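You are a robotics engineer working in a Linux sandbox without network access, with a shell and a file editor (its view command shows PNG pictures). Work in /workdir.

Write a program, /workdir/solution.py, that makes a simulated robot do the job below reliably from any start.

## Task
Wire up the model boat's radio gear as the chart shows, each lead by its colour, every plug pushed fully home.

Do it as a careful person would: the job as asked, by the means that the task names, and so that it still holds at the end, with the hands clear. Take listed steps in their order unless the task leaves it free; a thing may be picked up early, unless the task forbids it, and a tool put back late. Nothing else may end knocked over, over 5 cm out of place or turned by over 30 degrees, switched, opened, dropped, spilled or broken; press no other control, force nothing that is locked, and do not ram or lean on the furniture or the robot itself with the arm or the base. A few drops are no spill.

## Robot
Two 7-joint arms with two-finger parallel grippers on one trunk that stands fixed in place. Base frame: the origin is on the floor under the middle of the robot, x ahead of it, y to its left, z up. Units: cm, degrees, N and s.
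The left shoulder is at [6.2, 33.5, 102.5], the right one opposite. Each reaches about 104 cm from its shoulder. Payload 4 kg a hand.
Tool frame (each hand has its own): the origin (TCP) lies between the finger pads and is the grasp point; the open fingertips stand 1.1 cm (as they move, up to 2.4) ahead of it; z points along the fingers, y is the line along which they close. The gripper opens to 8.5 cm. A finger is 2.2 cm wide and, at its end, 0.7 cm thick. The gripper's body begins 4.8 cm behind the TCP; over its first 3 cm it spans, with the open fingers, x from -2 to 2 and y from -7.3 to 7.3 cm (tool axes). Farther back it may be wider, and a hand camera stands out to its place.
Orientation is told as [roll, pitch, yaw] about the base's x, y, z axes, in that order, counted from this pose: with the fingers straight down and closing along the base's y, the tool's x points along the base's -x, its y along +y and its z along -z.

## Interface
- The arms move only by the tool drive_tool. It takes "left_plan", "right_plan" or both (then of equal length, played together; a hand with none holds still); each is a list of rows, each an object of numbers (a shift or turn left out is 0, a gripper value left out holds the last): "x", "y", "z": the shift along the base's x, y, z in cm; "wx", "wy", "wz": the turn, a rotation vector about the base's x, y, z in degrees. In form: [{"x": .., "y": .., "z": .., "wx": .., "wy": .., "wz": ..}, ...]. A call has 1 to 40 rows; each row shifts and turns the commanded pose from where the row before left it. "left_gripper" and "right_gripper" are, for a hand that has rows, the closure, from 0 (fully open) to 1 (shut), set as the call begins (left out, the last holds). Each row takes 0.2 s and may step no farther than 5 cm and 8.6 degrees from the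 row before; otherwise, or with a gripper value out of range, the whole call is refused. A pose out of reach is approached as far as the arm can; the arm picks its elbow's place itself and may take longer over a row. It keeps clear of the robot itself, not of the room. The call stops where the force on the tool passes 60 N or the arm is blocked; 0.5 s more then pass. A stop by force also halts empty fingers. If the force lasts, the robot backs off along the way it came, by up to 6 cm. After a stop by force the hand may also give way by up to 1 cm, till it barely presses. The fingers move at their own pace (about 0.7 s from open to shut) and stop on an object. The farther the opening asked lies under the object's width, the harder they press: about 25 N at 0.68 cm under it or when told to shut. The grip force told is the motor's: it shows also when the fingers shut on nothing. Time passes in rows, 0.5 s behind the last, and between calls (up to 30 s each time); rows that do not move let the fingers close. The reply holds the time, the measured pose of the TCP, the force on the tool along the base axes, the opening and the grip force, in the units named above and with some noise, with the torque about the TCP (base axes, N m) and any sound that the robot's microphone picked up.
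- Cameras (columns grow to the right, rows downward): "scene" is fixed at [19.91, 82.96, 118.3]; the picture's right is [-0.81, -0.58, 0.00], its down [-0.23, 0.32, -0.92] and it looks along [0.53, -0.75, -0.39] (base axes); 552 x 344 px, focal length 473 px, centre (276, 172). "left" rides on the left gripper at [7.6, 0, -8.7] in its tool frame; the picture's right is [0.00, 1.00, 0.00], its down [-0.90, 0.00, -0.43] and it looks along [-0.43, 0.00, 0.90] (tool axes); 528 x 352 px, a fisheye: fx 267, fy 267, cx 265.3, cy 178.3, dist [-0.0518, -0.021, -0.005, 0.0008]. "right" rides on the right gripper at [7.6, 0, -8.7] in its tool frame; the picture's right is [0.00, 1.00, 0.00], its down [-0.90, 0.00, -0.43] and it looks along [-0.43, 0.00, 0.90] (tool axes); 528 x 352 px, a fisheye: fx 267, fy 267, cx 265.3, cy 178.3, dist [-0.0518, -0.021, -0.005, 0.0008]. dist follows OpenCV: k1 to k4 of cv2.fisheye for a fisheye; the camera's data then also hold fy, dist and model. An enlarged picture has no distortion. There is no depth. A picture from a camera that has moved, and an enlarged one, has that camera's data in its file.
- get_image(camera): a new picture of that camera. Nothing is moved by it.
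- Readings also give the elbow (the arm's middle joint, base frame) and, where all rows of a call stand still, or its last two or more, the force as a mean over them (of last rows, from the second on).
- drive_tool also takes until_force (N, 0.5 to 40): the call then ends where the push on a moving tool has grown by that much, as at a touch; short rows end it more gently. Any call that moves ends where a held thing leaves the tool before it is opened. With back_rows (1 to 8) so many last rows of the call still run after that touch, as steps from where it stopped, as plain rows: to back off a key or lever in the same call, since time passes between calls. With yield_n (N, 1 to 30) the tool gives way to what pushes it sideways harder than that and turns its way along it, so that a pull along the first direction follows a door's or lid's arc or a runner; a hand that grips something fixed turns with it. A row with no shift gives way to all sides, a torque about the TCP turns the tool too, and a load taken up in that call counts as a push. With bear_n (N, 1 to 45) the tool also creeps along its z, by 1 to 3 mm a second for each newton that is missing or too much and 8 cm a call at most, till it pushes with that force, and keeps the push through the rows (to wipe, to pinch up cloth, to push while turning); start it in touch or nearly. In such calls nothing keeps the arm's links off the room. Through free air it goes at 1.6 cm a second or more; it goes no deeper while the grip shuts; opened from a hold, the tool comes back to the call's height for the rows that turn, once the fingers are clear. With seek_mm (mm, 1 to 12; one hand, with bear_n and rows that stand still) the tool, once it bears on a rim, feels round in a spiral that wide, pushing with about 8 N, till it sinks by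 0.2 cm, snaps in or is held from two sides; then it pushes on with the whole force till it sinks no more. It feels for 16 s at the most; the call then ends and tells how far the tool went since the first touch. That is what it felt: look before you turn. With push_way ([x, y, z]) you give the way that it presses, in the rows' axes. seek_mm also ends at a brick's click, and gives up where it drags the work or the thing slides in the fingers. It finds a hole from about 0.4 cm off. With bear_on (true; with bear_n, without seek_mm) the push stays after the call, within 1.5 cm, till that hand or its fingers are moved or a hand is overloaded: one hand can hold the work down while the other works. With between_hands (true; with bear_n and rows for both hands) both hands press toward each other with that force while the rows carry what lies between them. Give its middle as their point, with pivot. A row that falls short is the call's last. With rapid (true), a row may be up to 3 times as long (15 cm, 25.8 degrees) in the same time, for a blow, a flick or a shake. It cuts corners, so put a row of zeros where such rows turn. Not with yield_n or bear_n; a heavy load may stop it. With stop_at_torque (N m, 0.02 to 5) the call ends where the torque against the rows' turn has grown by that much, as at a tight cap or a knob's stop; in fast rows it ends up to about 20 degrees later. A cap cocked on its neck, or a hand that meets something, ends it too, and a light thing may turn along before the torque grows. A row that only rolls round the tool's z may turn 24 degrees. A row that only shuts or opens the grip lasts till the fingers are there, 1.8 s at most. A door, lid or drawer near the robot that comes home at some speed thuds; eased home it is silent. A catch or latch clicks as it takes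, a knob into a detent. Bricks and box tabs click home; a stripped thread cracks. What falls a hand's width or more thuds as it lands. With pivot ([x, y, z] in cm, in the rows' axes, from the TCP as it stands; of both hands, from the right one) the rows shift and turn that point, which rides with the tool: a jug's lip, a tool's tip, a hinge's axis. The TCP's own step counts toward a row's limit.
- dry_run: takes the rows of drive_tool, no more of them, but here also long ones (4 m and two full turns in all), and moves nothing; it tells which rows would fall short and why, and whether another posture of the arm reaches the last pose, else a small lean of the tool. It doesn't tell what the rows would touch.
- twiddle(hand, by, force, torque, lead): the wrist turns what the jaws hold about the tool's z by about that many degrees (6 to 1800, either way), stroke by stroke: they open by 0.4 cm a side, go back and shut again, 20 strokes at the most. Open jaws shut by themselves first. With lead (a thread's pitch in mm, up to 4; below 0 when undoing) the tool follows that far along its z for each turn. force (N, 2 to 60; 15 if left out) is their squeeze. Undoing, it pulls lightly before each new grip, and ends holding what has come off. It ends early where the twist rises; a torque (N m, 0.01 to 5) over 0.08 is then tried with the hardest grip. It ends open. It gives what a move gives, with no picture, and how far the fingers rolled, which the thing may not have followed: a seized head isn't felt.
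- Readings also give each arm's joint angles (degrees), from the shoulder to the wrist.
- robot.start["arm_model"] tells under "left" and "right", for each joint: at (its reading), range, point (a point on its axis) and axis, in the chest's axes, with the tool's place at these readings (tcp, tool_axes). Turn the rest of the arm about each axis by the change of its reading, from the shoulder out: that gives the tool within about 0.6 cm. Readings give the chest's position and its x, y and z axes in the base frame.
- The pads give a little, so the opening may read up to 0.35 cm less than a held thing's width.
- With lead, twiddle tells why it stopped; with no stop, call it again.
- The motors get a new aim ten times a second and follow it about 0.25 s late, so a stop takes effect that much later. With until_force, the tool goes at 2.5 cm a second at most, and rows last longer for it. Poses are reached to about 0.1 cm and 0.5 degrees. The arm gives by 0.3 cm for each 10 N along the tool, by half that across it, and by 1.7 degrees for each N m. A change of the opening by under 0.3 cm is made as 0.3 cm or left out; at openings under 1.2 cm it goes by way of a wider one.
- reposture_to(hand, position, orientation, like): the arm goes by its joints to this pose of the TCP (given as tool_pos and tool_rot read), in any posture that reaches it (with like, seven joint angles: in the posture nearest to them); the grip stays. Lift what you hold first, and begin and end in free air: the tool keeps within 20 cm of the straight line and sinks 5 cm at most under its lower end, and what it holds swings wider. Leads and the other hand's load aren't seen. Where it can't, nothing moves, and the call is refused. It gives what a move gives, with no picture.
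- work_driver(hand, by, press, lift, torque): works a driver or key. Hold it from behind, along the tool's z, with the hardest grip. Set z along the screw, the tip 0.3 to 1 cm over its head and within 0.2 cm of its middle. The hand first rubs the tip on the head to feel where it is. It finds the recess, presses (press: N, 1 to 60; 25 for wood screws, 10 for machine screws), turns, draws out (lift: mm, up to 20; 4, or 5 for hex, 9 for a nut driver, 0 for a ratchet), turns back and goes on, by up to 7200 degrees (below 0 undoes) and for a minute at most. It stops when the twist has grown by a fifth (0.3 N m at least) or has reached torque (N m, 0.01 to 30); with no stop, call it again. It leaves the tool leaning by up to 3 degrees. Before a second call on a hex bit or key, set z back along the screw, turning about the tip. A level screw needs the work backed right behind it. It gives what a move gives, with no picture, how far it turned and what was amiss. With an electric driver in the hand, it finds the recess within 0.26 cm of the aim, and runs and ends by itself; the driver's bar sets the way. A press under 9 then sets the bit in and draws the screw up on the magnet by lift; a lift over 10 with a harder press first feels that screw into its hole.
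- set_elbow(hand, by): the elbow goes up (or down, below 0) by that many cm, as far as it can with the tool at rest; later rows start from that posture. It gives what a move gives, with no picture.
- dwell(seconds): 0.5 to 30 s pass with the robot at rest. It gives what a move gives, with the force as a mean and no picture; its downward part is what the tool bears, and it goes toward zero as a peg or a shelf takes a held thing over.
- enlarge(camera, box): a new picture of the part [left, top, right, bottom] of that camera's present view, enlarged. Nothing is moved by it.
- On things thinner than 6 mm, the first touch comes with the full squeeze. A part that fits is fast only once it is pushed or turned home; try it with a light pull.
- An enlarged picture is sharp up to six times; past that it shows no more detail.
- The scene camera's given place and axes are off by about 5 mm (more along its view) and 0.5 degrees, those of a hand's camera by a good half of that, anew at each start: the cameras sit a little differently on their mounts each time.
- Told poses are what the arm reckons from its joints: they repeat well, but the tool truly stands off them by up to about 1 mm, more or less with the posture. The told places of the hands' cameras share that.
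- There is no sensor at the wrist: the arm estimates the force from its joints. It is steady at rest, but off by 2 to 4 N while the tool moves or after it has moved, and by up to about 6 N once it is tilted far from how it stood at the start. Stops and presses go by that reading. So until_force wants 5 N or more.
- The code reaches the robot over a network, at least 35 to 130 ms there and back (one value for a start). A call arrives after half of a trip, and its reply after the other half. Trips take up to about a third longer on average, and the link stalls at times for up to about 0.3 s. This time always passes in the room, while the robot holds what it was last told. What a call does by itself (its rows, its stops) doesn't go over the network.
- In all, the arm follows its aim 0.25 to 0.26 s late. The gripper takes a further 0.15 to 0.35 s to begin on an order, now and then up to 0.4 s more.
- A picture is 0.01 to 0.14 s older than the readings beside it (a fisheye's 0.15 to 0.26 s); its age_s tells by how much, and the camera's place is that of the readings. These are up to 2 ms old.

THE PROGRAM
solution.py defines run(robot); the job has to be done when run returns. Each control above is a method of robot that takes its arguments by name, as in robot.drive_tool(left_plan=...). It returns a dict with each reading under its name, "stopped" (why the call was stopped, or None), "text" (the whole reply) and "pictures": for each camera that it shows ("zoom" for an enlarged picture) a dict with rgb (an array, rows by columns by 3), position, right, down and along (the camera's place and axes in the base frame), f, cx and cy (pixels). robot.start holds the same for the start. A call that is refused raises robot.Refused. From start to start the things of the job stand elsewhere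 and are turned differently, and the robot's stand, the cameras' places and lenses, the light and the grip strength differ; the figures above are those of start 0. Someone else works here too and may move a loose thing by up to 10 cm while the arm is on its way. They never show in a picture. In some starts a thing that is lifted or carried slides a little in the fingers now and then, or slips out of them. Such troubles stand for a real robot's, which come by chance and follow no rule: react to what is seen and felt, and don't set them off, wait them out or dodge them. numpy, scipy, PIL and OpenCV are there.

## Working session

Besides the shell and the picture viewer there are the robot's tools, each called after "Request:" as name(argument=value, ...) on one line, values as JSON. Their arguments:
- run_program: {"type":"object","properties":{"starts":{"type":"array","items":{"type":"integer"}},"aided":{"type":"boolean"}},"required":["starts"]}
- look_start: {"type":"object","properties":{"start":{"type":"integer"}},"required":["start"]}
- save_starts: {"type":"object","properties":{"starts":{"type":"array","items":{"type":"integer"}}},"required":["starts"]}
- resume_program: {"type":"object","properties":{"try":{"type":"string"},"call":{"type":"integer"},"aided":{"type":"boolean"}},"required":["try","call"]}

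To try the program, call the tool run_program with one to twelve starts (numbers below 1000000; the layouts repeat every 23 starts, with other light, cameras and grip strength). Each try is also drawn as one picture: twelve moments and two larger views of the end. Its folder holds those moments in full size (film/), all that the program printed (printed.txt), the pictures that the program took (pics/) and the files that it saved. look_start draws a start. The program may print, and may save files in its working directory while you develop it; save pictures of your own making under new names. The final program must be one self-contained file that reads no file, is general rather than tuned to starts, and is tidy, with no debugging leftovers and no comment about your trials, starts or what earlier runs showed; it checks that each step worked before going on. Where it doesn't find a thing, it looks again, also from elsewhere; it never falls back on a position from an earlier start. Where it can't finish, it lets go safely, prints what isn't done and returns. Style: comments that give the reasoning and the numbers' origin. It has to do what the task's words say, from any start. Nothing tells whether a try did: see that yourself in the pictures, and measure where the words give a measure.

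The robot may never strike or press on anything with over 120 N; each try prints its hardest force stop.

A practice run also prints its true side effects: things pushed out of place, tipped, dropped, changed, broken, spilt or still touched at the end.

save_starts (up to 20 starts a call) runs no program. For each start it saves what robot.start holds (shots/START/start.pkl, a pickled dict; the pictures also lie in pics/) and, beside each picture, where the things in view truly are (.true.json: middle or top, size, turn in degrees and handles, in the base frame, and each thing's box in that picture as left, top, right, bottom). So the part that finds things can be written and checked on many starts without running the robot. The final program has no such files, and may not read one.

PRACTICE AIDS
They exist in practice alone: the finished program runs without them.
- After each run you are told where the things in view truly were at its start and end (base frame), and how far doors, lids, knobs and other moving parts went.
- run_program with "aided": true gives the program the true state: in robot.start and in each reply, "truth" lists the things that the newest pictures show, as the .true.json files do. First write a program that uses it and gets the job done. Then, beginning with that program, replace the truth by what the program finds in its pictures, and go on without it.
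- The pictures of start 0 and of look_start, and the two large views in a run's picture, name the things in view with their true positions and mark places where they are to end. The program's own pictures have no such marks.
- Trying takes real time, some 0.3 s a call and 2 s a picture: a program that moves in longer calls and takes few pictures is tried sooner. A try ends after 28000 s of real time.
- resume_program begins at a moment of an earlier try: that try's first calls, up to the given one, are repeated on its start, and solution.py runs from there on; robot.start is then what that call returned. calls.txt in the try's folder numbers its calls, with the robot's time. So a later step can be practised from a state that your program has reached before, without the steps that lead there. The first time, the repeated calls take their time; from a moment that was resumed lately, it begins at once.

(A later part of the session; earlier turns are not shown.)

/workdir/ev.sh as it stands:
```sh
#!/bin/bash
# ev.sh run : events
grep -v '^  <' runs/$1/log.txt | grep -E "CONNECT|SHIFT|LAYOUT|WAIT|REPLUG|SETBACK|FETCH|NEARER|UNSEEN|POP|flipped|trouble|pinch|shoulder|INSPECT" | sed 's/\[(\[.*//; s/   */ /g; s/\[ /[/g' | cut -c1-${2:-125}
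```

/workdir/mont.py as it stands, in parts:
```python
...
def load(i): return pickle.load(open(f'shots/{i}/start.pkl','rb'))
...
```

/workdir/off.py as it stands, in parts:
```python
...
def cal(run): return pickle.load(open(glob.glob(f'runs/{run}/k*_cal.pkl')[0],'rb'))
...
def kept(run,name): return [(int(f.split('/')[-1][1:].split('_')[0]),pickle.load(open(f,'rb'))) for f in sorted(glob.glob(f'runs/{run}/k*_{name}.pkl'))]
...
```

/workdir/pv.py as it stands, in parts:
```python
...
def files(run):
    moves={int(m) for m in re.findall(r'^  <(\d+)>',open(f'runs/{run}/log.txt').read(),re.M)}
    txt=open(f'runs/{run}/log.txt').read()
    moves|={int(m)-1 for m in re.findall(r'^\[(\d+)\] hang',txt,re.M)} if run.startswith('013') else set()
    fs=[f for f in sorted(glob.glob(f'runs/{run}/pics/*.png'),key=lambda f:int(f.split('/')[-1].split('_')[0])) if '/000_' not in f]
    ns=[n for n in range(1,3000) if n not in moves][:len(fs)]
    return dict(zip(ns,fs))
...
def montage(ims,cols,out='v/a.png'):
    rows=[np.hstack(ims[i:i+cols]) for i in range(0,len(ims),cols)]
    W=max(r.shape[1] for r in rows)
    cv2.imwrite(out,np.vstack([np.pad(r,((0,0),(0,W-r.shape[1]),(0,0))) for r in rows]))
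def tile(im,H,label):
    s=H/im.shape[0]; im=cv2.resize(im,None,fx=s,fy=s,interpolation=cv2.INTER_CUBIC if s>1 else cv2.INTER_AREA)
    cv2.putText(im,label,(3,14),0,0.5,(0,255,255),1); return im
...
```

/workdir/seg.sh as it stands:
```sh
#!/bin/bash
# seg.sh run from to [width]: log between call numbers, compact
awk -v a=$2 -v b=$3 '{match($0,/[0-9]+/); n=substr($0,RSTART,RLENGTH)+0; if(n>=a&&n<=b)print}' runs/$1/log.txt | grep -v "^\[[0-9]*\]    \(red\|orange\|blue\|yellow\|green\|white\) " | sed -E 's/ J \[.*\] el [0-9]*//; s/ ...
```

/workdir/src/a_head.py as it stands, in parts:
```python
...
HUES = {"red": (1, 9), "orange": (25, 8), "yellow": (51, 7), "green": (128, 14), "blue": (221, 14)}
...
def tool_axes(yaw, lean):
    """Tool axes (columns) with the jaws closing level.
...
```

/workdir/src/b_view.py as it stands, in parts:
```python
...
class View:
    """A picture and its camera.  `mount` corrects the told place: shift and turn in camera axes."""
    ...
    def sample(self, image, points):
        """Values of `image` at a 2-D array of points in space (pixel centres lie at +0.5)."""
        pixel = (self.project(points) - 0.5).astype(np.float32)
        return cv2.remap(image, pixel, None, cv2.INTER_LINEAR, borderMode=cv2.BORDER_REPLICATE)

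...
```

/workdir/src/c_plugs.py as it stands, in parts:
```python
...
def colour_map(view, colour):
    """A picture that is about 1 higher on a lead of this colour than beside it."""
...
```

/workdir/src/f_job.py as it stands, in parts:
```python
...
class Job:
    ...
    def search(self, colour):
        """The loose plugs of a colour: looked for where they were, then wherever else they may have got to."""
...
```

```bash
cd /workdir && for r in runs/028_*; do echo $r; grep -E "seats" $r/log.txt | python3 -c "
import sys,re
for l in sys.stdin:
    print('   ',l.split()[0],' '.join(f'{a}/{b}' for a,b in re.findall(r'\(([-\d.]+), ([-\d.]+)\)',l)))
"; grep -E "REPLUG|POP" $r/log.txt; done
```

```text
runs/028_start40
    [771] -0.0/0.52 0.03/0.48 0.03/0.56 0.06/0.63 0.03/0.58 0.06/0.72 0.09/0.54 0.18/0.55
    [784] -0.27/0.54 -0.24/0.59 -0.24/0.59 -0.27/0.6
runs/028_start46
    [624] -0.09/0.57 -0.12/0.54 -0.06/0.6 -0.12/0.58
    [645] 0.06/0.56 0.06/0.51 0.06/0.59 0.09/0.64 0.06/0.65 0.06/0.66 0.06/0.57 0.06/0.6
runs/028_start47
    [934] -0.06/0.47 -0.09/0.49 -0.09/0.49 -0.12/0.49 -0.09/0.5
    [953] 0.06/0.48 0.12/0.38 -0.03/0.47 0.03/0.57 -0.0/0.37 0.36/0.52 0.06/0.56
    [1000] 0.06/0.47 0.12/0.38 -0.0/0.47 0.03/0.57 0.06/0.28 0.06/0.67 0.09/0.56
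    [1015] -0.09/0.44 -0.12/0.47 -0.06/0.55 -0.09/0.5 -0.06/0.51
[959] REPLUG CONTROLLER SIGNAL
[1022] REPLUG CONTROLLER MOTOR
runs/028_start49
    [644] -0.24/0.57 -0.18/0.57 -0.18/0.57 -0.21/0.61 -0.15/0.66
    [663] 0.06/0.49 0.09/0.42 0.09/0.45 0.15/0.53 0.09/0.56 0.09/0.66 0.09/0.55
runs/028_start50
    [864] -0.12/0.5 -0.06/0.5 -0.03/0.61 -0.09/0.56 -0.09/0.61
    [883] 0.12/0.56 0.12/0.48 0.15/0.58 0.15/0.61 0.18/0.66 0.42/0.63 0.18/0.57
    [930] 0.15/0.57 0.12/0.47 0.15/0.55 0.15/0.57 0.18/0.63 0.15/0.63 0.21/0.58
    [945] -0.12/0.51 -0.06/0.5 -0.03/0.62 -0.09/0.56 -0.09/0.59
[889] REPLUG CONTROLLER SIGNAL
runs/028_start51
    [621] 0.18/0.5 0.21/0.41 0.15/0.51 0.15/0.53 0.18/0.6 0.21/0.59
    [638] -0.12/0.53 -0.06/0.41 -0.06/0.52 -0.12/0.59 -0.12/0.56 -0.12/0.52
runs/028_start52
    [774] -0.09/0.59 -0.12/0.49 -0.12/0.57 -0.15/0.55 -0.18/0.56 -0.18/0.52 -0.24/0.57
    [789] 0.06/0.49 0.09/0.45 0.12/0.5 0.12/0.54 0.12/0.49
runs/028_start53
    [930] 0.06/0.56 0.09/0.47 0.12/0.62 0.15/0.65 0.12/0.69 0.15/0.72 0.15/0.59 0.18/0.58
    [943] -0.09/0.65 -0.12/0.57 -0.06/0.49 -0.12/0.6
runs/028_start54
    [741] -0.15/0.47 -0.12/0.46 -0.06/0.55 -0.15/0.55 -0.12/0.58
    [760] 0.12/0.59 0.12/0.49 0.15/0.59 0.15/0.66 0.12/0.65 0.15/0.54 0.15/0.53
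runs/028_start56
    [764] 0.12/0.55 0.12/0.43 0.06/0.55 0.06/0.65 0.12/0.49 0.09/0.63 0.06/0.54
    [779] -0.24/0.49 -0.27/0.5 -0.24/0.56 -0.24/0.58 -0.21/0.54
runs/028_start57
    [727] 0.18/0.41 0.18/0.44 0.12/0.45 0.36/0.46 0.12/0.57
    [746] -0.09/0.52 -0.15/0.47 -0.06/0.52 -0.06/0.56 -0.06/0.49 -0.06/0.47 -0.09/0.45
    [790] 0.18/0.42 0.18/0.43 0.15/0.43 0.12/0.47 0.12/0.56
    [809] -0.09/0.5 -0.15/0.44 -0.09/0.52 -0.06/0.58 -0.06/0.5 -0.03/0.46 -0.06/0.46
[753] REPLUG CONTROLLER POWER
runs/028_start61
    [914] -0.09/0.52 -0.15/0.51 -0.09/0.58 -0.15/0.55 -0.09/0.57
    [933] 0.09/0.5 0.09/0.42 0.06/0.52 0.06/0.6 0.09/0.58 0.09/0.69 0.12/0.53
```

```bash
cd /workdir && ./ev.sh 028_start50; ./ev.sh 028_start57; ./ev.sh 028_start61; ./ev.sh 028_start53; ./ev.sh 028_start56; ./ev.sh 028_start54
```

```text
[56] CONNECT blue MOTOR IN left [77.8 10.48 74.58 353.04 0. ] -8 []
[104] CONNECT blue CONTROLLER MOTOR left [75.18 16.46 74.58 237.76 0. ] 14 []
[140] CONNECT green SERVO IN right [83.37 -27.55 74.58 382.66 0. ] -12 []
[191] LAYOUT SERVO IN [77.17 -7.28 74.58 -147.75 0. ]
[247] FETCH green [75.34 -8.44 74.58 265.69 0. ] 10
[253] pinch right [74.37 -14.19 74.81 82.71 0. ] 0 [-0.52 0. 1.56] to [80.15 -14.79 74.58 -171.47 0. ]
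[268] CONNECT green RECEIVER RUDDER right [79.33 -13. 74.95 197.59 18.07] 28 []
[284] trouble: a cord seems to be caught with the green plug
[284] SETBACK a cord seems to be caught with the green plug
[299] LAYOUT SERVO IN [77.17 -7.28 74.58 -147.75 0. ]
[354] FETCH green [74.09 -8.23 74.87 237.99 13.72] 10
[360] pinch right [71.66 -13.88 75.69 96.37 0. ] -10 [-0.69 0. 0.73] to [75.19 -4.27 74.58 -137.26 0. ]
[375] CONNECT green RECEIVER RUDDER right [72.97 -2.48 75.03 233.42 22.7 ] 28 []
[412] CONNECT red FUSE IN left [78.29 25.22 74.58 4.12 0. ] -4 []
[460] CONNECT red BATTERY OUT left [77. 20.52 74.58 114.8 0. ] 14 []
[496] CONNECT yellow RECEIVER SPEED right [73.13 -10.88 74.58 351.15 0. ] 0 []
[549] LAYOUT RECEIVER SPEED [77.16 -12.18 74.58 147.31 0. ]
[609] CONNECT yellow CONTROLLER SIGNAL right [75.03 -10.63 74.58 116.67 0. ] 14 []
[653] SHIFT orange left [74.63 42.65 74.58 330.53 0. ] -15 to [78.36 42.64 74.58 330.53 0. ]
[672] CONNECT orange FUSE OUT left [71.92 37.84 74.58 330.82 0. ] 10 []
[707] CONNECT orange CONTROLLER POWER left [76.91 42.57 74.58 242.32 0. ] 14 []
[748] SHIFT white left [74.09 5.98 74.58 335.41 0. ] -15 to [77.25 11.97 74.58 335.41 0. ]
[767] CONNECT white RECEIVER LIGHT right [71.76 1.19 74.58 351.09 0. ] -8 []
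[819] CONNECT white MAST LIGHT IN right [74.8 6.38 74.58 251.15 0. ] 22 []
[884] INSPECT proud {'CONTROLLER SIGNAL'}
[889] INSPECT set()
[889] REPLUG CONTROLLER SIGNAL
[946] INSPECT proud set()
[946] INSPECT set()
[55] CONNECT white RECEIVER LIGHT right [76.17 -21.05 74.6 347.39 0. ] 0 []
[102] CONNECT white MAST LIGHT IN right [74.03 -14.41 75.04 242.66 21.95] 18 []
[137] CONNECT green RECEIVER RUDDER right [74.38 -42.91 74.6 345.34 0. ] 0 []
[190] LAYOUT RECEIVER RUDDER [77.23 -10.32 74.6 -147.41 0. ]
[248] CONNECT green SERVO IN right [76.31 -12.72 74.6 243.96 0. ] 14 []
[284] CONNECT red FUSE IN left [80.79 12.63 74.6 342.6 0. ] -12 []
[334] LAYOUT FUSE IN [77.15 28.48 74.6 -147.41 0. ]
[391] CONNECT red BATTERY OUT left [76.82 27.06 74.73 235.06 5.58] 14 []
[432] SHIFT blue left [72.49 10.29 74.85 355.49 -11.48] -15 to [79.18 10.31 74.6 355.49 0. ]
[455] CONNECT blue CONTROLLER MOTOR left [72.81 15.76 74.6 359.23 0. ] 0 []
[503] CONNECT blue MOTOR IN left [74.86 7.74 74.72 233.05 5.16] 14 []
[541] CONNECT yellow RECEIVER SPEED right [76.99 -27.52 74.6 353.67 0. ] 0 []
[587] CONNECT yellow CONTROLLER SIGNAL right [75.02 -31.47 74.6 107.6 0. ] 14 []
[630] SHIFT orange left [67.61 33.42 74.6 393.51 0. ] -15 to [77.13 36.44 74.6 393.51 0. ]
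[649] CONNECT orange FUSE OUT left [72.01 29.57 74.6 380.52 0. ] 10 []
[684] CONNECT orange CONTROLLER POWER left [74.24 29.22 74.6 262.62 0. ] 14 []
[747] INSPECT proud {'CONTROLLER POWER'}
[753] INSPECT set()
[753] REPLUG CONTROLLER POWER
[810] INSPECT proud set()
[810] INSPECT set()
[58] CONNECT blue MOTOR IN left [75.45 8.2 74.62 335.42 0. ] -4 []
[105] CONNECT blue CONTROLLER MOTOR left [76.34 12.95 74.62 244.55 0. ] 14 []
[146] SHIFT red left [75.05 26.23 74.62 336.66 0. ] -15 to [80.41 24.73 74.62 336.66 0. ]
[165] CONNECT red FUSE IN left [72.84 21.16 74.62 337.06 0. ] 0 []
[213] CONNECT red BATTERY OUT left [79.63 29.73 74.62 253.26 0. ] 14 []
[250] CONNECT green SERVO IN right [75.94 -27.94 74.62 357.44 0. ] 0 []
[296] CONNECT green RECEIVER RUDDER right [73.98 -30.95 74.62 100.46 0. ] 18 []
[338] SHIFT orange left [71.48 36.45 74.62 7.56 0. ] -15 to [77.41 36.45 74.62 7.56 0. ]
[358] CONNECT orange FUSE OUT left [72.32 30.95 74.62 5.75 0. ] 10 []
[394] CONNECT orange CONTROLLER POWER left [74.71 37.93 74.62 255.01 0. ] 14 []
[430] CONNECT white MAST LIGHT IN right [74.67 -1.95 74.62 7.7 0. ] -8 []
[442] trouble: there is no room to turn the plug in the fingers
[449] SETBACK there is no room to turn the plug in the fingers
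[455] CONNECT white MAST LIGHT IN right [74.71 -8.6 74.62 323.31 0. ] -4 []
[464] trouble: there is no room to turn the plug in the fingers
[470] SETBACK there is no room to turn the plug in the fingers
[476] FETCH white [75.98 -11.9 74.62 9.05 0. ] 21
[482] pinch right [79.44 -11.48 74.59 11.75 0. ] -10 [-0.4 0. 1.93] to [75.43 -26.9 74.62 9.05 0. ]
[498] CONNECT white MAST LIGHT IN right [74.93 -27.01 74.62 26.75 0. ] 0 []
[507] trouble: there is no room to turn the plug in the fingers
[514] SETBACK there is no room to turn the plug in the fingers
[520] CONNECT white MAST LIGHT IN right [75.38 -30.1 74.62 27.31 0. ] 0 []
[529] trouble: there is no room to turn the plug in the fingers
[536] SETBACK there is no room to turn the plug in the fingers
[542] FETCH white [75.29 -33.22 74.62 27.8 0. ] 21
[548] pinch right [78.25 -31.42 74.7 30.29 0. ] -10 [-0.43 0. 1.81] to [76.43 -36.22 74.62 27.8 0. ]
[563] CONNECT white MAST LIGHT IN right [76.56 -36.33 74.62 41.34 0. ] 0 []
[572] trouble: there is no room to turn the plug in the fingers
[579] SETBACK there is no room to turn the plug in the fingers
[585] FETCH white [76.35 -39.41 74.62 42.54 0. ] 21
[591] pinch right [78.69 -36.87 74.85 47.27 0. ] -10 [-0.46 0. 1.66] to [75.44 -42.41 74.62 72.54 0. ]
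[606] CONNECT yellow RECEIVER SPEED right [77.62 -16.27 74.62 -4.68 0. ] -4 []
[659] LAYOUT RECEIVER SPEED [77.42 4.04 74.62 -147.51 0. ]
[717] CONNECT yellow CONTROLLER SIGNAL right [78.43 1.19 74.62 216.68 0. ] 14 []
[754] CONNECT white RECEIVER LIGHT right [75.03 -41.72 74.62 58.06 0. ] 10 []
[810] INSPECT {'MAST LIGHT IN'}
[816] LAYOUT RECEIVER LIGHT [77.42 -4.76 74.62 -147.51 0. ]
[872] CONNECT white MAST LIGHT IN right [75.63 -7.04 74.62 237.47 0. ] 14 []
[934] INSPECT proud set()
[934] INSPECT set()
[57] CONNECT blue CONTROLLER MOTOR left [77.9 19.29 74.58 348.17 0. ] -4 []
[103] CONNECT blue MOTOR IN left [74.8 14.1 74.58 105.42 0. ] 14 []
[138] CONNECT orange CONTROLLER POWER left [73.29 42.99 74.58 23.49 0. ] 0 []
[186] CONNECT orange FUSE OUT left [73.06 35.78 75.05 244.72 23.74] 14 []
[221] CONNECT red FUSE IN left [77.66 30.97 74.58 33.88 0. ] 0 []
[268] CONNECT red BATTERY OUT left [77.69 27.93 75.05 135.24 24.13] 28 []
[313] CONNECT white RECEIVER LIGHT left [79.13 1.42 74.58 333.43 0. ] -15 []
[341] trouble: the white plug does not go into RECEIVER LIGHT
[348] SETBACK the white plug does not go into RECEIVER LIGHT
[354] CONNECT white RECEIVER LIGHT right [73.54 0.97 74.58 77.25 0. ] -12 []
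[372] trouble: a cord seems to be caught with the white plug
[372] SETBACK a cord seems to be caught with the white plug
[380] FETCH white [74.21 6.76 74.99 239.85 20.5 ] 21
[388] pinch right [73.38 3.77 81.33 59.69 0. ] -20 [-0.67 0. 0.56] to [78.32 2.26 74.58 239.85 0. ]
[420] FETCH white [76.69 -11.45 74.58 179.79 0. ] 21
[426] pinch right [71. -4.9 76.93 15.06 0. ] 0 [-0.72 0. 0.8 ] to [80.32 -14.45 74.58 209.79 0. ]
[442] CONNECT white MAST LIGHT IN right [76.9 -12.23 74.71 188.91 6.02] 14 []
[484] LAYOUT MAST LIGHT IN [75.32 -33.13 74.58 140.61 0. ]
[540] CONNECT white RECEIVER LIGHT right [76.27 -28.38 74.58 74.09 0. ] 10 []
[581] SHIFT green right [74.41 -21.99 74.58 320.28 0. ] -15 to [77.32 -23.49 74.58 320.28 0. ]
[599] CONNECT green SERVO IN right [71.52 -26.61 74.58 318.19 0. ] 14 []
[639] LAYOUT SERVO IN [77.32 -2.23 74.58 -147.54 0. ]
[696] CONNECT green RECEIVER RUDDER right [75.69 -3.39 74.75 250.22 7.56] 18 []
[732] CONNECT yellow RECEIVER SPEED right [74.1 -8.17 74.58 334.61 0. ] -4 []
[796] LAYOUT RECEIVER SPEED [77.32 -7.13 74.58 147.52 0. ]
[860] CONNECT yellow CONTROLLER SIGNAL left [76.08 -4.16 74.58 121.49 0. ] 18 []
[944] INSPECT proud set()
[944] INSPECT set()
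[56] CONNECT red BATTERY OUT left [75.36 31.54 74.63 13.36 0. ] 0 []
[105] CONNECT red FUSE IN left [74.85 26.55 74.63 114.66 0. ] 14 []
[147] SHIFT blue left [73.43 10.74 74.63 380.67 0. ] -15 to [79.22 10.75 74.63 380.67 0. ]
[165] CONNECT blue CONTROLLER MOTOR left [71.49 15.89 74.63 20.39 0. ] 0 []
[213] CONNECT blue MOTOR IN left [77.36 9.74 74.63 122.74 0. ] 14 []
[256] SHIFT green right [74.07 -22.47 74.63 331.44 0. ] -12 to [79.29 -25.46 74.63 331.44 0. ]
[274] CONNECT green SERVO IN right [71.5 -27.38 74.63 329.71 0. ] 10 []
[308] CONNECT green RECEIVER RUDDER right [77.61 -21.93 74.63 128.88 0. ] 14 []
[350] SHIFT orange left [72.06 41.53 74.83 378.09 -9.01] -15 to [77.16 41.54 74.63 378.09 0. ]
[375] CONNECT orange FUSE OUT left [77.07 41.65 74.63 18.69 0. ] 0 []
[442] LAYOUT FUSE OUT [77.21 18.09 74.63 147.64 0. ]
[500] CONNECT orange CONTROLLER POWER left [75.04 17.86 74.63 111.87 0. ] 14 []
[535] CONNECT white RECEIVER LIGHT left [78.14 -1.08 74.63 345.13 0. ] -15 []
[565] trouble: the white plug does not go into RECEIVER LIGHT
[572] SETBACK the white plug does not go into RECEIVER LIGHT
[578] CONNECT white RECEIVER LIGHT left [75.3 5.69 75.05 329.55 20.88] 14 []
[612] CONNECT white MAST LIGHT IN right [75. 2.27 74.63 242.71 0. ] 14 []
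[650] CONNECT yellow RECEIVER SPEED right [82.64 -16.59 74.63 352.5 0. ] -15 []
[697] CONNECT yellow CONTROLLER SIGNAL left [77.24 -5.71 74.63 150.48 0. ] 18 []
[780] INSPECT proud set()
[780] INSPECT set()
[61] SHIFT yellow right [84.23 -5.36 74.65 349.24 0. ] -24 to [76.43 -9.86 74.65 349.24 0. ]
[80] CONNECT yellow RECEIVER SPEED right [76.53 -10.16 74.65 352.15 0. ] -8 []
[132] LAYOUT RECEIVER SPEED [77.43 -12.01 74.65 147.53 0. ]
[193] CONNECT yellow CONTROLLER SIGNAL right [76.17 -10. 74.77 63.43 5.76] 0 []
[240] CONNECT blue MOTOR IN left [76.06 12.7 74.65 331.8 0. ] -4 []
[289] CONNECT blue CONTROLLER MOTOR left [75.61 18.11 74.65 225.62 0. ] 14 []
[325] CONNECT green SERVO IN right [75.03 -20.51 74.65 378.14 0. ] 0 []
[371] CONNECT green RECEIVER RUDDER right [75.01 -25.57 74.65 105.81 0. ] 14 []
[407] CONNECT orange FUSE OUT left [76.03 33.39 74.65 327.17 0. ] 0 []
[460] LAYOUT FUSE OUT [77.43 17.99 74.65 147.53 0. ]
[521] CONNECT orange CONTROLLER POWER left [79. 20.67 74.65 124.09 0. ] 14 []
[558] CONNECT red FUSE IN left [74.27 29.61 74.65 60.86 0. ] 14 []
[592] CONNECT red BATTERY OUT left [76.41 24.32 74.65 115.67 0. ] 14 []
[627] CONNECT white RECEIVER LIGHT right [75.46 -2.78 74.65 327.27 0. ] -15 []
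[639] trouble: there is no room to turn the plug in the fingers
[646] SETBACK there is no room to turn the plug in the fingers
[652] CONNECT white RECEIVER LIGHT right [75.49 -8.73 74.65 328.6 0. ] -8 []
[699] CONNECT white MAST LIGHT IN right [76.68 2.21 74.65 242.47 0. ] 18 []
[761] INSPECT proud set()
[761] INSPECT set()
```

```bash
cd /workdir && ./seg.sh 028_start56 535 566 150; echo; ./seg.sh 028_start53 313 372 150
```

```text
[535] option left [78.14 -1.08 74.63 345.13 0. ] (-15,array([-0.37,0. ,1.96])) 8.0 clutter 0.0
[535] option right [78.14 -1.08 74.63 345.13 0. ] (-15,array([-0.37,-0.85,1.96])) 14.5 clutter 0.0
[535] option left [79.65 4.21 74.63 344.01 0. ] (-15,array([-0.37,0. ,1.96])) 8.0 clutter 0.0
[535] option right [79.65 4.21 74.63 344.01 0. ] (-28,array([-0.29,0. ,2.14])) 20.0 clutter 0.0
[535] CONNECT white RECEIVER LIGHT left [78.14 -1.08 74.63 345.13 0. ] -15 []
 <536> l n=8 [77.17,-0.93,86.34] [-0.1,15.2,165.2] F [-0.5,0.1,1.0] g 2.52 0.1 
 <537> l n=16 [77.15,-0.93,79.93] [-0.1,15.2,165.3] F [-0.9,-0.3,2.0] g 2.52 0.1 
[538] close 1.0 [0.03 -0.03 0. -0.13 0. ]
 <539> l n=6 [77.71,-1.01,78.31] [0.2,14.7,164.9] F [-0.1,-0.7,-0.7] g 2.52 0.0 
 <540> l n=11 [78.06,-1.19,76.61] [-0.1,15.2,165.2] F [-2.0,-0.1,5.1] g 2.52 0.1 
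[540] touch 0.05
 <541> l n=1 [78.07,-1.34,76.65] [-0.2,15.3,165.1] F [-2.8,1.4,5.4] g 1.28 43.6 
 <542> l n=8 [78.02,-1.13,79.29] [0.2,14.9,165.1] F [-1.1,-0.4,-1.6] g 1.28 43.4 
[543] hold 0.54 [-0.44 -0. 1.99] -15.3 => [-0.4 -0.02 2. ] -18.2 
 <544> l n=7 [76.38,-2.97,87.23] [-0.2,15.3,165.1] F [-1.2,-0.8,-1.1] g 1.28 43.6 
[544] wall [4.2 -6.3 2.55] -18 52
 <545> l n=8 [69.75,-10.26,89.18] [0.3,12.4,145.8] F [0.4,0.9,-0.1] g 1.28 43.8 
 <546> 995.7 set_e l n=0 [69.77,-10.25,89.2] [0.2,12.4,145.8] F [0.5,0.9,-0.1] g 1.28 43.8 
 <547> l n=9 [66.85,-8.35,88.48] [-0.4,60.1,145.2] F [0.4,1.9,1.7] g 1.28 43.2 
 <548> l n=7 [67.07,-1.04,87.89] [0.1,51.7,162.0] F [-3.7,1.5,0.7] g 1.28 43.5 
 <549> l n=20 [66.37,-0.81,79.48] [0.1,52.2,162.0] F [-0.1,0.0,1.4] g 1.28 43.4 
 <550> l n=1 [66.37,-0.81,79.48] [0.1,52.2,162.0] F [-0.1,0.0,1.4] g 1.28 43.7 
 <551> l n=3 [65.76,-0.57,79.57] [0.1,52.2,162.0] F [0.7,1.0,2.2] g 1.28 43.9 
 <552> l n=3 [65.69,-0.4,79.72] [-0.1,53.2,162.2] F [9.2,-2.5,-1.2] g 1.28 43.5 
 <553> l n=3 [65.61,-0.29,79.8] [0.0,53.7,162.3] F [13.3,0.0,0.9] g 1.28 43.4 
 <554> l n=3 [65.46,-0.23,79.97] [0.1,54.0,162.4] F [15.5,-1.5,1.3] g 1.28 43.5 
 <555> l n=3 [65.29,-0.15,80.14] [0.2,54.3,162.4] F [16.9,-2.3,2.3] g 1.28 43.4 
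 <556> l n=3 [65.08,-0.04,80.29] [0.2,54.6,162.5] F [18.9,-3.2,4.3] g 1.28 43.6 
 <557> l n=3 [64.83,0.09,80.38] [0.1,54.8,162.5] F [19.1,-4.2,3.4] g 1.28 43.6 
 <558> l n=3 [64.35,0.39,80.19] [-0.3,54.1,162.2] F [13.2,0.8,5.8] g 1.28 43.7 
[558] swivel 3.23 -0.4 [13.3 0.8 4.4]
 <559> l n=5 [65.58,-0.47,80.11] [0.0,52.2,162.1] F [0.3,0.4,2.2] g 1.28 43.9 
[560] hold 0.56 [-0.41 -0.02 2.2 ] 10.0 => [-0.13 0.02 2.25] 35.4 
 <561> l n=4 [65.61,-0.45,81.06] [0.0,52.2,162.1] F [-0.9,1.5,1.6] g 1.28 43.8 
[562] hold 0.54 [-0.41 -0.02 2.2 ] 10.0 => [-0.05 0.02 2.19] 36.4 
 <563> l n=4 [65.59,-0.43,82.14] [0.0,52.2,162.1] F [-0.8,2.1,0.1] g 1.28 43.9 
[564] hold 0.52 [-0.41 -0.02 2.2 ] 10.0 => [-0.04 0.03 2.18] 36.5 
 <565> l n=5 [67.0,-1.01,87.71] [0.0,52.2,162.1] F [-0.8,2.3,1.9] g 1.28 43.7 
[565] trouble: the white plug does not go into RECEIVER LIGHT
 <566> l n=12 [67.01,-1.05,95.9] [0.1,11.8,162.2] F [-0.3,-1.6,0.1] g 1.28 43.9 

[313] option left [79.13 1.42 74.58 333.43 0. ] (-15,array([-0.37,0. ,1.96])) 8.0 clutter 0.0
[313] option right [79.13 1.42 74.58 333.43 0. ] (-28,array([-0.29,0. ,2.14])) 20.0 clutter 0.0
[313] option left [81.67 6.3 74.58 332.84 0. ] (-20,array([-0.34,0. ,2.03])) 18.0 clutter 0.0
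[313] option right [81.67 6.3 74.58 332.84 0. ] None inf clutter 0.0
[313] CONNECT white RECEIVER LIGHT left [79.13 1.42 74.58 333.43 0. ] -15 []
 <314> l n=8 [78.1,1.93,86.18] [0.1,14.9,153.4] F [0.2,0.2,-0.6] g 2.53 0.1 
 <315> l n=16 [78.07,1.97,80.01] [0.1,14.9,153.4] F [-0.5,0.6,-0.8] g 2.53 0.1 
[316] close 1.0 [0.06 -0.01 -0. -0.01 0. ]
 <317> l n=6 [78.54,1.77,78.2] [-0.3,15.2,153.3] F [0.1,-0.6,-0.3] g 2.53 0.1 
 <318> l n=11 [79.0,1.56,76.38] [0.0,15.0,153.5] F [-0.4,-0.5,2.2] g 2.53 0.0 
[318] touch -0.11
 <319> l n=1 [78.95,1.55,76.42] [0.0,15.2,153.8] F [-0.5,-1.9,2.2] g 1.28 27.2 
 <320> l n=8 [78.95,1.55,79.15] [0.0,15.1,153.8] F [0.1,-0.6,-1.8] g 1.28 28.2 
[321] hold 0.48 [-0.41 -0. 1.99] -15.2 => [-0.49 0.03 1.97] -17.7 
 <322> l n=7 [77.11,0.21,87.19] [0.0,15.1,153.8] F [-0.3,-0.2,-2.2] g 1.28 28.0 
[322] wall [4.2 -11.9 2.55] -18 58
 <323> l n=7 [69.87,-5.36,89.16] [0.2,8.2,148.9] F [-0.3,0.4,-0.3] g 1.28 28.0 
 <324> 557.1 set_e l n=0 [69.88,-5.36,89.15] [0.2,8.2,148.9] F [-0.4,0.4,-0.3] g 1.28 28.2 
 <325> l n=10 [66.8,-3.56,88.58] [-0.5,60.0,148.3] F [0.7,-2.5,-1.2] g 1.28 27.5 
 <326> l n=4 [66.72,-1.39,87.86] [0.2,58.1,162.2] F [-0.2,-2.6,-2.1] g 1.28 27.9 
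 <327> l n=20 [66.02,-1.26,79.59] [0.2,58.1,162.1] F [0.7,-3.1,-3.3] g 1.28 27.6 
 <328> l n=1 [66.03,-1.25,79.58] [0.2,58.1,162.1] F [0.7,-3.1,-3.3] g 1.28 27.3 
 <329> l n=3 [65.52,-0.99,79.61] [0.1,58.5,162.1] F [4.6,-2.8,-2.3] g 1.28 27.5 
 <330> l n=3 [65.28,-0.87,79.88] [-0.1,59.0,162.0] F [9.1,-4.6,-2.3] g 1.28 28.1 
 <331> l n=3 [65.03,-0.74,80.04] [0.0,59.1,162.1] F [11.1,-5.7,-1.1] g 1.28 28.1 
 <332> l n=3 [64.83,-0.61,80.12] [0.0,59.3,162.1] F [12.7,-5.6,-0.4] g 1.28 28.5 
 <333> l n=3 [64.61,-0.5,80.2] [0.0,59.5,162.2] F [13.0,-4.1,0.5] g 1.28 27.7 
 <334> l n=3 [64.01,-0.23,80.03] [-0.1,58.8,162.2] F [6.2,-2.2,2.8] g 1.28 28.1 
[334] swivel 2.68 -0.4 [5.5 0.9 6.1]
 <335> l n=5 [65.83,-1.12,80.15] [0.0,57.9,162.0] F [0.7,-3.6,-3.6] g 1.28 27.8 
[336] hold 0.6 [-0.51 0.03 2.22] 10.0 => [-0.81 0.02 2.41] 19.9 
 <337> l n=4 [65.79,-1.11,81.15] [-0.1,57.9,162.0] F [1.8,-2.6,-2.9] g 1.28 27.5 
[338] hold 0.55 [-0.51 0.03 2.22] 10.0 => [-0.23 0.02 2.33] 38.1 
 <339> l n=4 [65.78,-1.09,82.19] [0.0,57.9,162.0] F [0.0,-3.0,-2.1] g 1.28 27.9 
[340] hold 0.53 [-0.51 0.03 2.22] 10.0 => [-0.22 0.01 2.32] 38.1 
 <341> l n=5 [66.67,-1.47,87.82] [-0.1,57.9,162.0] F [0.9,-3.5,-3.1] g 1.28 28.0 
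[341] trouble: the white plug does not go into RECEIVER LIGHT
 <342> l n=14 [70.13,-3.54,95.81] [0.1,12.3,150.2] F [-0.7,0.5,-1.6] g 1.28 28.2 
 <343> l n=10 [74.33,8.01,86.06] [0.1,15.0,153.6] F [-0.4,-0.5,-1.1] g 1.28 27.7 
 <344> l n=16 [74.33,8.03,79.86] [0.1,15.0,153.6] F [-0.6,-0.4,-1.1] g 1.28 27.7 
 <345> l n=19 [75.09,7.57,77.33] [-0.2,15.0,153.2] F [0.3,-0.7,0.1] g 1.28 27.5 STOP 
 <346> l n=1 [75.09,7.57,77.32] [-0.2,14.9,153.3] F [0.1,-0.6,0.3] g 1.28 27.3 
 <347> l n=1 [75.08,7.57,77.31] [-0.2,14.9,153.3] F [0.2,-0.5,-0.6] g 2.5 0.0 
 <348> l n=11 [75.05,7.57,95.86] [0.1,12.1,153.3] F [1.0,-0.9,-1.0] g 2.5 0.1 
[348] SETBACK the white plug does not go into RECEIVER LIGHT
 <349> l n=6 [64.44,9.96,95.12] [0.1,20.0,167.8] F [-0.3,-0.6,-1.4] g 8.48 0.0 
 <351> l n=8 [78.12,16.22,95.05] [0.1,19.7,168.2] F [-0.2,-1.3,-0.9] g 8.48 0.1 
 <353> l n=8 [74.35,-1.34,95.1] [-0.5,20.0,168.0] F [-0.4,-1.3,-3.0] g 8.48 0.1 
[354] option left [74.13 6.7 75.07 243.64 24.93] None inf clutter 0.17
[354] option right [74.13 6.7 75.07 243.64 24.93] None inf clutter 0.17
[354] option left [73.54 0.97 74.58 77.25 0. ] (18,array([-0.36,1.25,2.23])) 15.1 clutter 0.0
[354] option right [73.54 0.97 74.58 77.25 0. ] (-12,array([-0.39,0. ,1.93])) 7.0 clutter 0.0
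[354] CONNECT white RECEIVER LIGHT right [73.54 0.97 74.58 77.25 0. ] -12 []
 <355> l n=20 [51.14,49.43,103.58] [0.6,10.6,179.2] F [0.7,-0.7,-1.4] g 8.48 0.1 
 <356> l n=3 [49.95,52.0,103.84] [0.3,10.0,179.9] F [-0.2,-1.4,-1.6] g 8.48 0.0 
 <357> r n=20 [73.26,0.4,94.22] [2.3,13.7,-102.7] F [-1.5,0.7,-0.5] g 2.53 0.1 
 <358> r n=5 [73.34,0.38,86.29] [0.1,12.0,-102.7] F [-1.8,0.0,-1.0] g 2.53 0.0 
 <359> r n=16 [73.36,0.36,79.96] [0.1,12.0,-102.7] F [-2.2,-0.7,-0.1] g 2.53 0.0 
[360] close 0.87 [0. 0.01 -0. 1.22 -0. ]
 <361> r n=6 [73.47,0.68,78.28] [-0.2,11.8,-101.8] F [-2.2,-0.5,-1.0] g 2.53 0.1 
 <362> r n=11 [73.58,1.06,76.58] [0.3,12.1,-101.2] F [-0.9,-0.6,2.0] g 2.53 0.8 
[362] touch 0.03
 <363> r n=1 [73.52,1.15,76.6] [0.2,12.2,-101.2] F [-2.2,0.6,3.1] g 1.28 28.1 
 <364> r n=8 [73.57,1.05,79.32] [-0.2,12.0,-101.3] F [-2.4,0.1,-0.3] g 1.28 27.9 
[365] hold 0.36 [-0.49 0. 1.93] -12.2 => [-0.39 -0. 2.11] 11.8 
 <366> r n=4 [73.56,1.05,80.33] [-0.2,12.0,-101.3] F [-1.0,-0.5,-1.2] g 1.28 27.7 
[367] hold 0.33 [-0.49 0. 1.93] -12.2 => [-0.39 0. 2.11] 11.7 
 <368> r n=4 [73.57,1.01,81.27] [-0.2,12.0,-101.3] F [-1.5,0.2,-0.9] g 1.28 27.9 
[369] hold 0.33 [-0.49 0. 1.93] -12.2 => [-0.38 0. 2.11] 11.7 
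 <370> r n=20 [73.59,1.2,76.61] [0.2,12.2,-101.2] F [-1.9,-1.0,0.6] g 1.28 28.2 
 <371> r n=3 [73.59,1.2,76.6] [0.2,12.2,-101.2] F [-2.5,-1.2,3.1] g 1.28 28.3 
 <372> r n=1 [73.66,1.18,76.57] [0.3,12.2,-101.2] F [-0.5,-0.6,2.0] g 2.43 0.1 
[372] trouble: a cord seems to be caught with the white plug
[372] SETBACK a cord seems to be caught with the white plug
```

```bash
cd /workdir && cat v/sw2.py; python3 v/sw2.py 028 | sort -k4 -n | cut -c1-150 | head -90
```

```text
import sys,re,glob,numpy as np
rows=[]
for pre in sys.argv[1:]:
  for f in sorted(glob.glob(f'runs/{pre}_*/log.txt')):
    L=[l for l in open(f) if not l.startswith('  <')]
    col=None; last=None
    for i,l in enumerate(L):
        m=re.search(r'(CONNECT|SHIFT|FETCH) (\w+)',l)
        if m: col=m.group(2)
        m=re.search(r'hold ([\d.-]+) \[(.*?)\] ([\d.-]+) => \[(.*?)\] ([\d.-]+)',l)
        if m: last=(float(m.group(1)),np.array(m.group(2).split(),float),float(m.group(3)),np.array(m.group(4).split(),float),float(m.group(5)))
        m=re.search(r'wall \[(.*?)\] (-?\d+) (\d+)',l)
        if m and i+2<len(L) and 'swivel' in L[i+1]:
            b=last; before=(b[3],b[4]) if b[0]>0.38 else (b[1],b[2])
            s=re.search(r'swivel ([\d.-]+) ([\d.-]+) \[(.*?)\]',L[i+1])
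            j=i+2
            while j+1<len(L) and ' hold ' in L[j+1] and int(re.search(r'\d+',L[j+1]).group())-int(re.search(r'\d+',L[j]).group())==2: j+=1
            a=re.search(r'hold ([\d.-]+) \[(.*?)\] ([\d.-]+) => \[(.*?)\] ([\d.-]+)',L[j])
            if not a: continue
            at=np.array(a.group(4).split(),float); t=float(a.group(5))
            pin=np.array([-np.cos(np.radians(t)),0,np.sin(np.radians(t))]); free=1.3-(np.array([-1.1,0,2.4])-at)@pin
            rows.append((before[1],int(m.group(3)),before[1]+int(m.group(3)),col in('red','orange','blue'),t,free,float(s.group(1)),float(s.group(2)),float(s.group(3).split()[0]),f.split('/')[1],re.search(r'\d+',l).group()))
rows.sort(key=lambda r:r[2])
ok=lambda r: 6<=r[4]<33 and 0.05<r[5]<1.4
for lo,hi in ((0,30),(30,36),(36,42),(42,48),(48,70)):
  for p in (True,False):
    R=[r for r in rows if lo<=r[2]<hi and r[3]==p]
    if R: print(lo,hi,'power' if p else 'signal',len(R),'ok',sum(map(ok,R)),'tilt0 %.0f'%np.mean([r[0] for r in R]),'tilt %.1f±%.1f free %.2f±%.2f'%(np.mean([r[4] for r in R]),np.std([r[4] for r in R]),np.mean([r[5] for r in R]),np.std([r[5] for r in R])))
for r in rows:
    if not ok(r): print('  t0 %.0f lean %d pitch %.0f power %d -> %.0f free %.2f pushed %.1f togo %.2f F %.0f %s %s'%r)
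30 36 power 1 ok 1 tilt0 -6 tilt 14.7±0.0 free 0.45±0.00
48 70 signal 1 ok 1 tilt0 -3 tilt 11.8±0.0 free 0.53±0.00
36 42 signal 5 ok 3 tilt0 -10 tilt 15.9±11.5 free 0.59±0.07
30 36 signal 8 ok 7 tilt0 -12 tilt 17.5±10.0 free 0.42±0.10
42 48 signal 21 ok 21 tilt0 -1 tilt 12.3±1.8 free 0.60±0.09
42 48 power 32 ok 32 tilt0 -3 tilt 13.6±2.4 free 0.56±0.13
  t0 -9 lean 46 pitch 37 power 0 -> 6 free 0.50 pushed 2.2 togo 0.03 F 14 028_start46 533
  t0 -18 lean 52 pitch 34 power 0 -> 36 free 0.32 pushed 3.2 togo -0.40 F 13 028_start56 544
  t0 -18 lean 58 pitch 40 power 0 -> 38 free 0.56 pushed 2.7 togo -0.40 F 6 028_start53 322
```

```bash
cd /workdir && ./seg.sh 028_start50 268 284 150 | grep -v "^ <"; python3 pv.py 4 300 028_start53 360 365 369 340 028_start50 272 277 281 028_start56 564
```

```text
[268] option left [79.33 -13. 74.95 197.59 18.07] None inf clutter 0.33
[268] option right [79.33 -13. 74.95 197.59 18.07] (28,array([-0.45,0. ,1.84])) 9.0 clutter 0.33
[268] CONNECT green RECEIVER RUDDER right [79.33 -13. 74.95 197.59 18.07] 28 []
[272] close 0.88 [-0.31 -0.06 -0. 2.26 0. ]
[274] touch -0.01
[277] hold 0.39 [-0.41 -0. 1.85] 28.1 => [-0.04 -0.06 1.69] 28.4 
[279] hold 0.36 [-0.41 -0. 1.85] 28.1 => [-0.07 -0.08 1.7 ] 27.7 
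[281] hold 0.34 [-0.41 -0. 1.85] 28.1 => [-0.06 -0.09 1.69] 27.9 
[284] trouble: a cord seems to be caught with the green plug
[284] SETBACK a cord seems to be caught with the green plug
```

View /workdir/v/a.png

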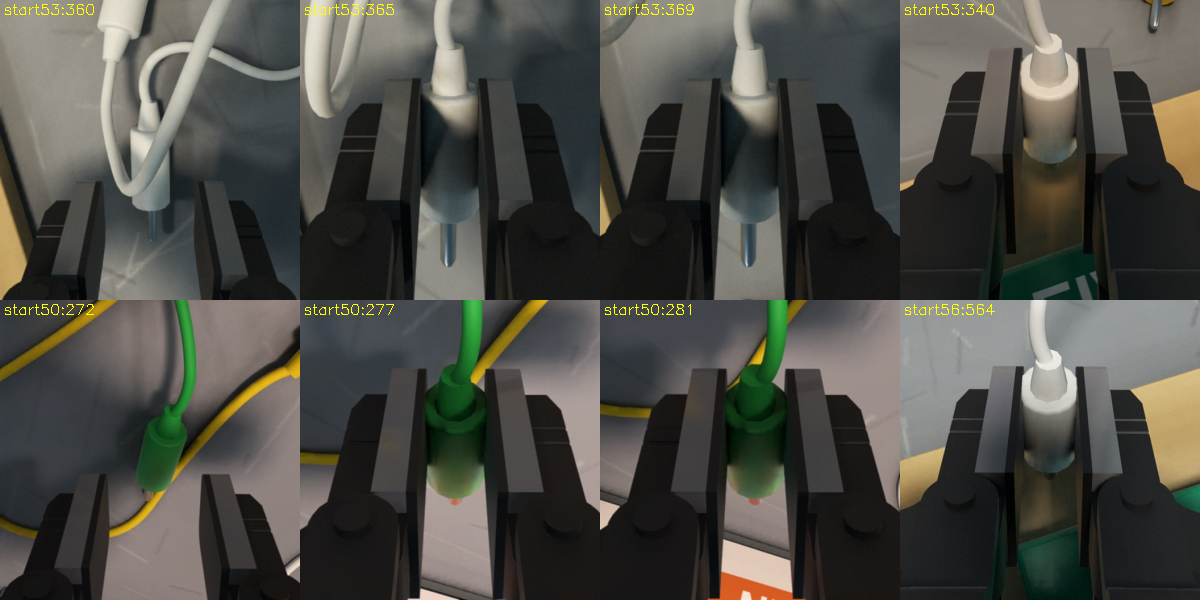

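```bash
cd /workdir && ./ev.sh 026_start40 | head -40; cat off.py; cat src/dbg.py; cat v/lowhold.py
```

```text
[62] SHIFT blue left [72.51 12.83 74.69 348.85 -5. ] -12 to [77.37 11.32 74.58 348.85 0. ]
[81] CONNECT blue CONTROLLER MOTOR left [73.59 18.28 74.58 348.95 0. ] 0 []
[130] CONNECT blue MOTOR IN left [75. 11.15 74.58 107.98 0. ] 14 []
[172] SHIFT white right [71.89 4.71 74.58 -1.14 0. ] -12 to [80.29 -10.32 74.58 -1.14 0. ]
[195] CONNECT white RECEIVER LIGHT right [73.06 -2.17 74.58 331.49 0. ] -8 []
[248] LAYOUT RECEIVER LIGHT [77.35 4.96 74.58 -147.73 0. ]
[305] FETCH white [77.81 2.74 75.03 250.53 22.32] 10
[311] pinch right [75.36 -1.44 76.3 33.13 0. ] -10 [-0.71 0. 0.68] to [78.33 -1.04 74.58 -165.78 0. ]
[332] LAYOUT RECEIVER LIGHT [77.35 4.96 74.58 -147.73 0. ]
[391] CONNECT white MAST LIGHT IN right [77.61 0.53 74.58 244.09 0. ] 18 []
[428] CONNECT red BATTERY OUT left [73.98 32.84 74.58 16.88 0. ] 0 []
[475] CONNECT red FUSE IN left [74.08 28.84 74.58 106.82 0. ] 14 []
[517] SHIFT orange left [71.06 38.75 74.58 340.29 0. ] -15 to [77.5 47.73 74.58 340.29 0. ]
[531] trouble: the left hand did not get there (stopped in row 14 (left hand): the force on the tool changed by as much as wa
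[538] SETBACK the left hand did not get there (stopped in row 14 (left hand): the force on the tool changed by as much as was
[538] POP
[559] SETBACK a hand does not get out of the way
[572] SHIFT orange left [75.18 42.31 74.58 318.22 0. ] -15 to [78.48 42.3 74.58 318.22 0. ]
[591] CONNECT orange FUSE OUT left [75.03 36.02 74.58 361.32 0. ] 0 []
[640] CONNECT orange CONTROLLER POWER left [74.72 40.03 74.58 231.82 0. ] 14 []
[671] POP
[697] SETBACK a hand does not get out of the way
[705] SETBACK a hand does not get out of the way
[712] SETBACK a hand does not get out of the way
[717] SETBACK a hand does not get out of the way
[722] SETBACK a hand does not get out of the way
[727] SETBACK a hand does not get out of the way
[732] SETBACK a hand does not get out of the way
[737] SETBACK a hand does not get out of the way
[742] SETBACK a hand does not get out of the way
[747] SETBACK a hand does not get out of the way
[752] SETBACK a hand does not get out of the way
[757] SETBACK a hand does not get out of the way
[762] SETBACK a hand does not get out of the way
[767] SETBACK a hand does not get out of the way
[772] SETBACK a hand does not get out of the way
[777] SETBACK a hand does not get out of the way
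[782] SETBACK a hand does not get out of the way
[787] SETBACK a hand does not get out of the way
[792] SETBACK a hand does not get out of the way
import sys,glob,pickle,time,json,numpy as np,pv
exec(''.join(open(f).read() for f in sorted(glob.glob('src/[a-e]_*.py'))))
np.set_printoptions(precision=2,suppress=True,linewidth=200)
def note(*a): print(*a)
def keep(*a): pass
def cal(run): return pickle.load(open(glob.glob(f'runs/{run}/k*_cal.pkl')[0],'rb'))
def view(run,n,hand):
    c=cal(run); v=View(pv.pic(run,n),c['mounts'][hand]); v.gain=c['gains'][hand]; return v
def kept(run,name): return [(int(f.split('/')[-1][1:].split('_')[0]),pickle.load(open(f,'rb'))) for f in sorted(glob.glob(f'runs/{run}/k*_{name}.pkl'))]
def draw(v,plug,im=None,col=(0,255,0)):
    im=v.rgb[:,:,::-1].copy() if im is None else im
    u=plug.pin; s=unit(np.cross(u,plug.at-v.at)); m=np.cross(u,s); L=PIN_LENGTH[plug.colour in POWER_LEADS]
    a=np.linspace(0,2*np.pi,24)[:,None]
    for t,r in ((1.3,.63),(-1.3,.6),(-2.3,.25),(1.3+L-.03,0.1)):
        for p in v.project(plug.at+t*u+r*(np.cos(a)*s+np.sin(a)*m)): cv2.circle(im,(int(p[0]),int(p[1])),1,col,-1)
    return im

# ======================================================================= development only
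import pickle as _pickle, time as _time
_LOG = open("log.txt", "w")
_N = [0]
_T0 = _time.time()
np.set_printoptions(precision=2, suppress=True, linewidth=220)
def note(*a):
    print(f"[{_N[0]}]", *a, file=_LOG, flush=True)
def keep(name, obj):
    _pickle.dump(obj, open(f"k{_N[0]:03d}_{name}.pkl", "wb"))
def trace(control, arguments, reply):
    _N[0] += 1
    if reply.get("truth") is not None: _TRUTH[0] = reply["truth"]
    if control in ("get_image", "enlarge"):
        return
    if control == "dwell": print(f"  <{_N[0]}> dwell", file=_LOG)
    for h in HANDS:
        if h + "_plan" in arguments or arguments.get("hand") == h:
            extra = [l for l in reply["text"].splitlines() if l.startswith(("heard", "the "))]
            print(f"  <{_N[0]}> {reply['clock']} {control[:5]} {h[0]} n={len(arguments.get(h + '_plan', []))}", reply[h + "_tool_pos"], reply[h + "_tool_rot"], "F", reply[h + "_force"], "g", reply[h + "_finger_gap"], reply[h + "_finger_force"],
                  "J", [int(j) for j in reply[h + "_joint angles"]], "el", int(reply[h + "_elbow"][2]), (reply["stopped"] or "")[:90], extra or "", file=_LOG, flush=True)
_TRUTH = [[]]
def truth_of(colour):
    t = _TRUTH[0]
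    t = t.get("things", t) if isinstance(t, dict) else t
    return [(x["centre"], x.get("yaw"), x.get("tilt")) for x in t if x["name"] == colour + " plug"]
def truth_hold(colour, pose):
    axes = tool_axes(*pose[1:]); out = ""
    for c, yaw, tilt in truth_of(colour):
        if np.linalg.norm(c - pose[0]) < 4 and tilt is not None:
            t = 90 - tilt; pitch = min((t, -t, 180 - t), key=lambda p: abs(p - pose[2] - 3))
            h = Hold((np.array(c) - pose[0]) @ axes, pitch - pose[2])
            out += f"TRUE {h.at + (0.1 if colour not in POWER_LEADS else 0) * 0 * h.pin} {h.tilt:.1f}"
    return out
import sys,re,glob; sys.path.insert(0,'.')
import pv,cv2
ims=[];tot=0
for pre in sys.argv[1:]:
  for f in sorted(glob.glob(f'runs/{pre}_*/log.txt')):
    run=f.split('/')[1]; L=[l for l in open(f) if not l.startswith('  <')]; F=None
    for i,l in enumerate(L):
        if ' touch ' in l and ' hold ' in L[i+1]:
            tot+=1
            H=[x for x in L[i+1:i+4] if ' hold ' in x and int(re.search(r'\d+',x).group())<=int(re.search(r'\d+',L[i+1]).group())+4]
            sc=[float(x.split()[2]) for x in H]
            if sc[-1]<0.42:
                F=F or pv.files(run); n=int(re.search(r'\d+',H[0]).group())
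                print(run,n,sc); ims.append(pv.tile(cv2.imread(F[n]),240,f'{run[2]}:{run[9:]}:{n} {sc[-1]}'))
print(tot); pv.montage(ims,6)
```

```bash
cd /workdir && cat > v/caught.py <<'EOF'
import sys,re,glob; sys.path.insert(0,'.')
exec(open('off.py').read())
ims=[];tot=0; out=[]
for pre in sys.argv[1:]:
  for f in sorted(glob.glob(f'runs/{pre}_*/log.txt')):
    run=f.split('/')[1]; L=[l for l in open(f) if not l.startswith('  <')]; F=pv.files(run); K=dict(kept(run,'hold')); c=cal(run)
    for i,l in enumerate(L):
        if ' touch ' in l and ' hold ' in L[i+1]:
            tot+=1
            n=int(re.search(r'\d+',L[i+1]).group()); k=K[n]
            d=json.load(open(F[n][:-4]+'.json')); d['rgb']=cv2.imread(F[n])[:,:,::-1].copy()
            v=View(d,c['mounts'][k['hand']]); v.gain=c['gains'][k['hand']]
            at,yaw,lean=k['pose']
            g=np.stack(np.meshgrid(np.arange(-3.0,1.2,0.05),np.arange(-0.55,0.56,0.05),[1.5]),-1)[:,:,0]
            P=at+g@tool_axes(yaw,lean).T
            sh={col:(v.sample(colour_map(v,col),P)>0.5).mean() for col in HUES if col!=k['colour']}
            b=max(sh,key=sh.get); out.append((sh[b],b,run,n,k['colour'],F[n]))
out.sort(reverse=True); print(tot,[sum(o[0]>t for o in out) for t in (0.01,0.03,0.06,0.1,0.2)])
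for o in out[:24]:
    print('%.2f'%o[0],*o[1:5]); ims.append(pv.tile(cv2.imread(o[5]),200,f'{o[2][2]}:{o[2][9:]}:{o[3]} {o[0]:.2f}{o[1][0]}'))
pv.montage(ims,6)
EOF
time python3 v/caught.py 026 028
```

```text
366 [np.int64(41), np.int64(24), np.int64(19), np.int64(7), np.int64(3)]
0.28 red 028_start46 114 blue
0.26 red 026_start51 207 blue
0.25 orange 026_start53 430 green
0.20 red 026_start40 526 orange
0.13 orange 028_start53 607 green
0.12 orange 026_start51 65 red
0.11 orange 028_start51 64 red
0.10 orange 028_start52 166 red
0.09 red 028_start54 298 blue
0.09 orange 026_start40 436 red
0.08 blue 028_start56 114 red
0.08 orange 028_start40 392 red
0.07 orange 028_start61 223 red
0.07 orange 026_start42 345 red
0.07 orange 026_start55 420 red
0.06 green 028_start49 383 yellow
0.06 yellow 026_start41 386 green
0.06 orange 028_start56 282 green
0.06 red 026_start40 650 orange
0.06 orange 026_start44 265 red
0.05 orange 026_start51 663 red
0.04 yellow 028_start53 451 white
0.04 orange 028_start49 565 green
0.03 orange 028_start57 463 blue
real	0m27.208s
user	0m19.932s
sys	0m6.717s
```

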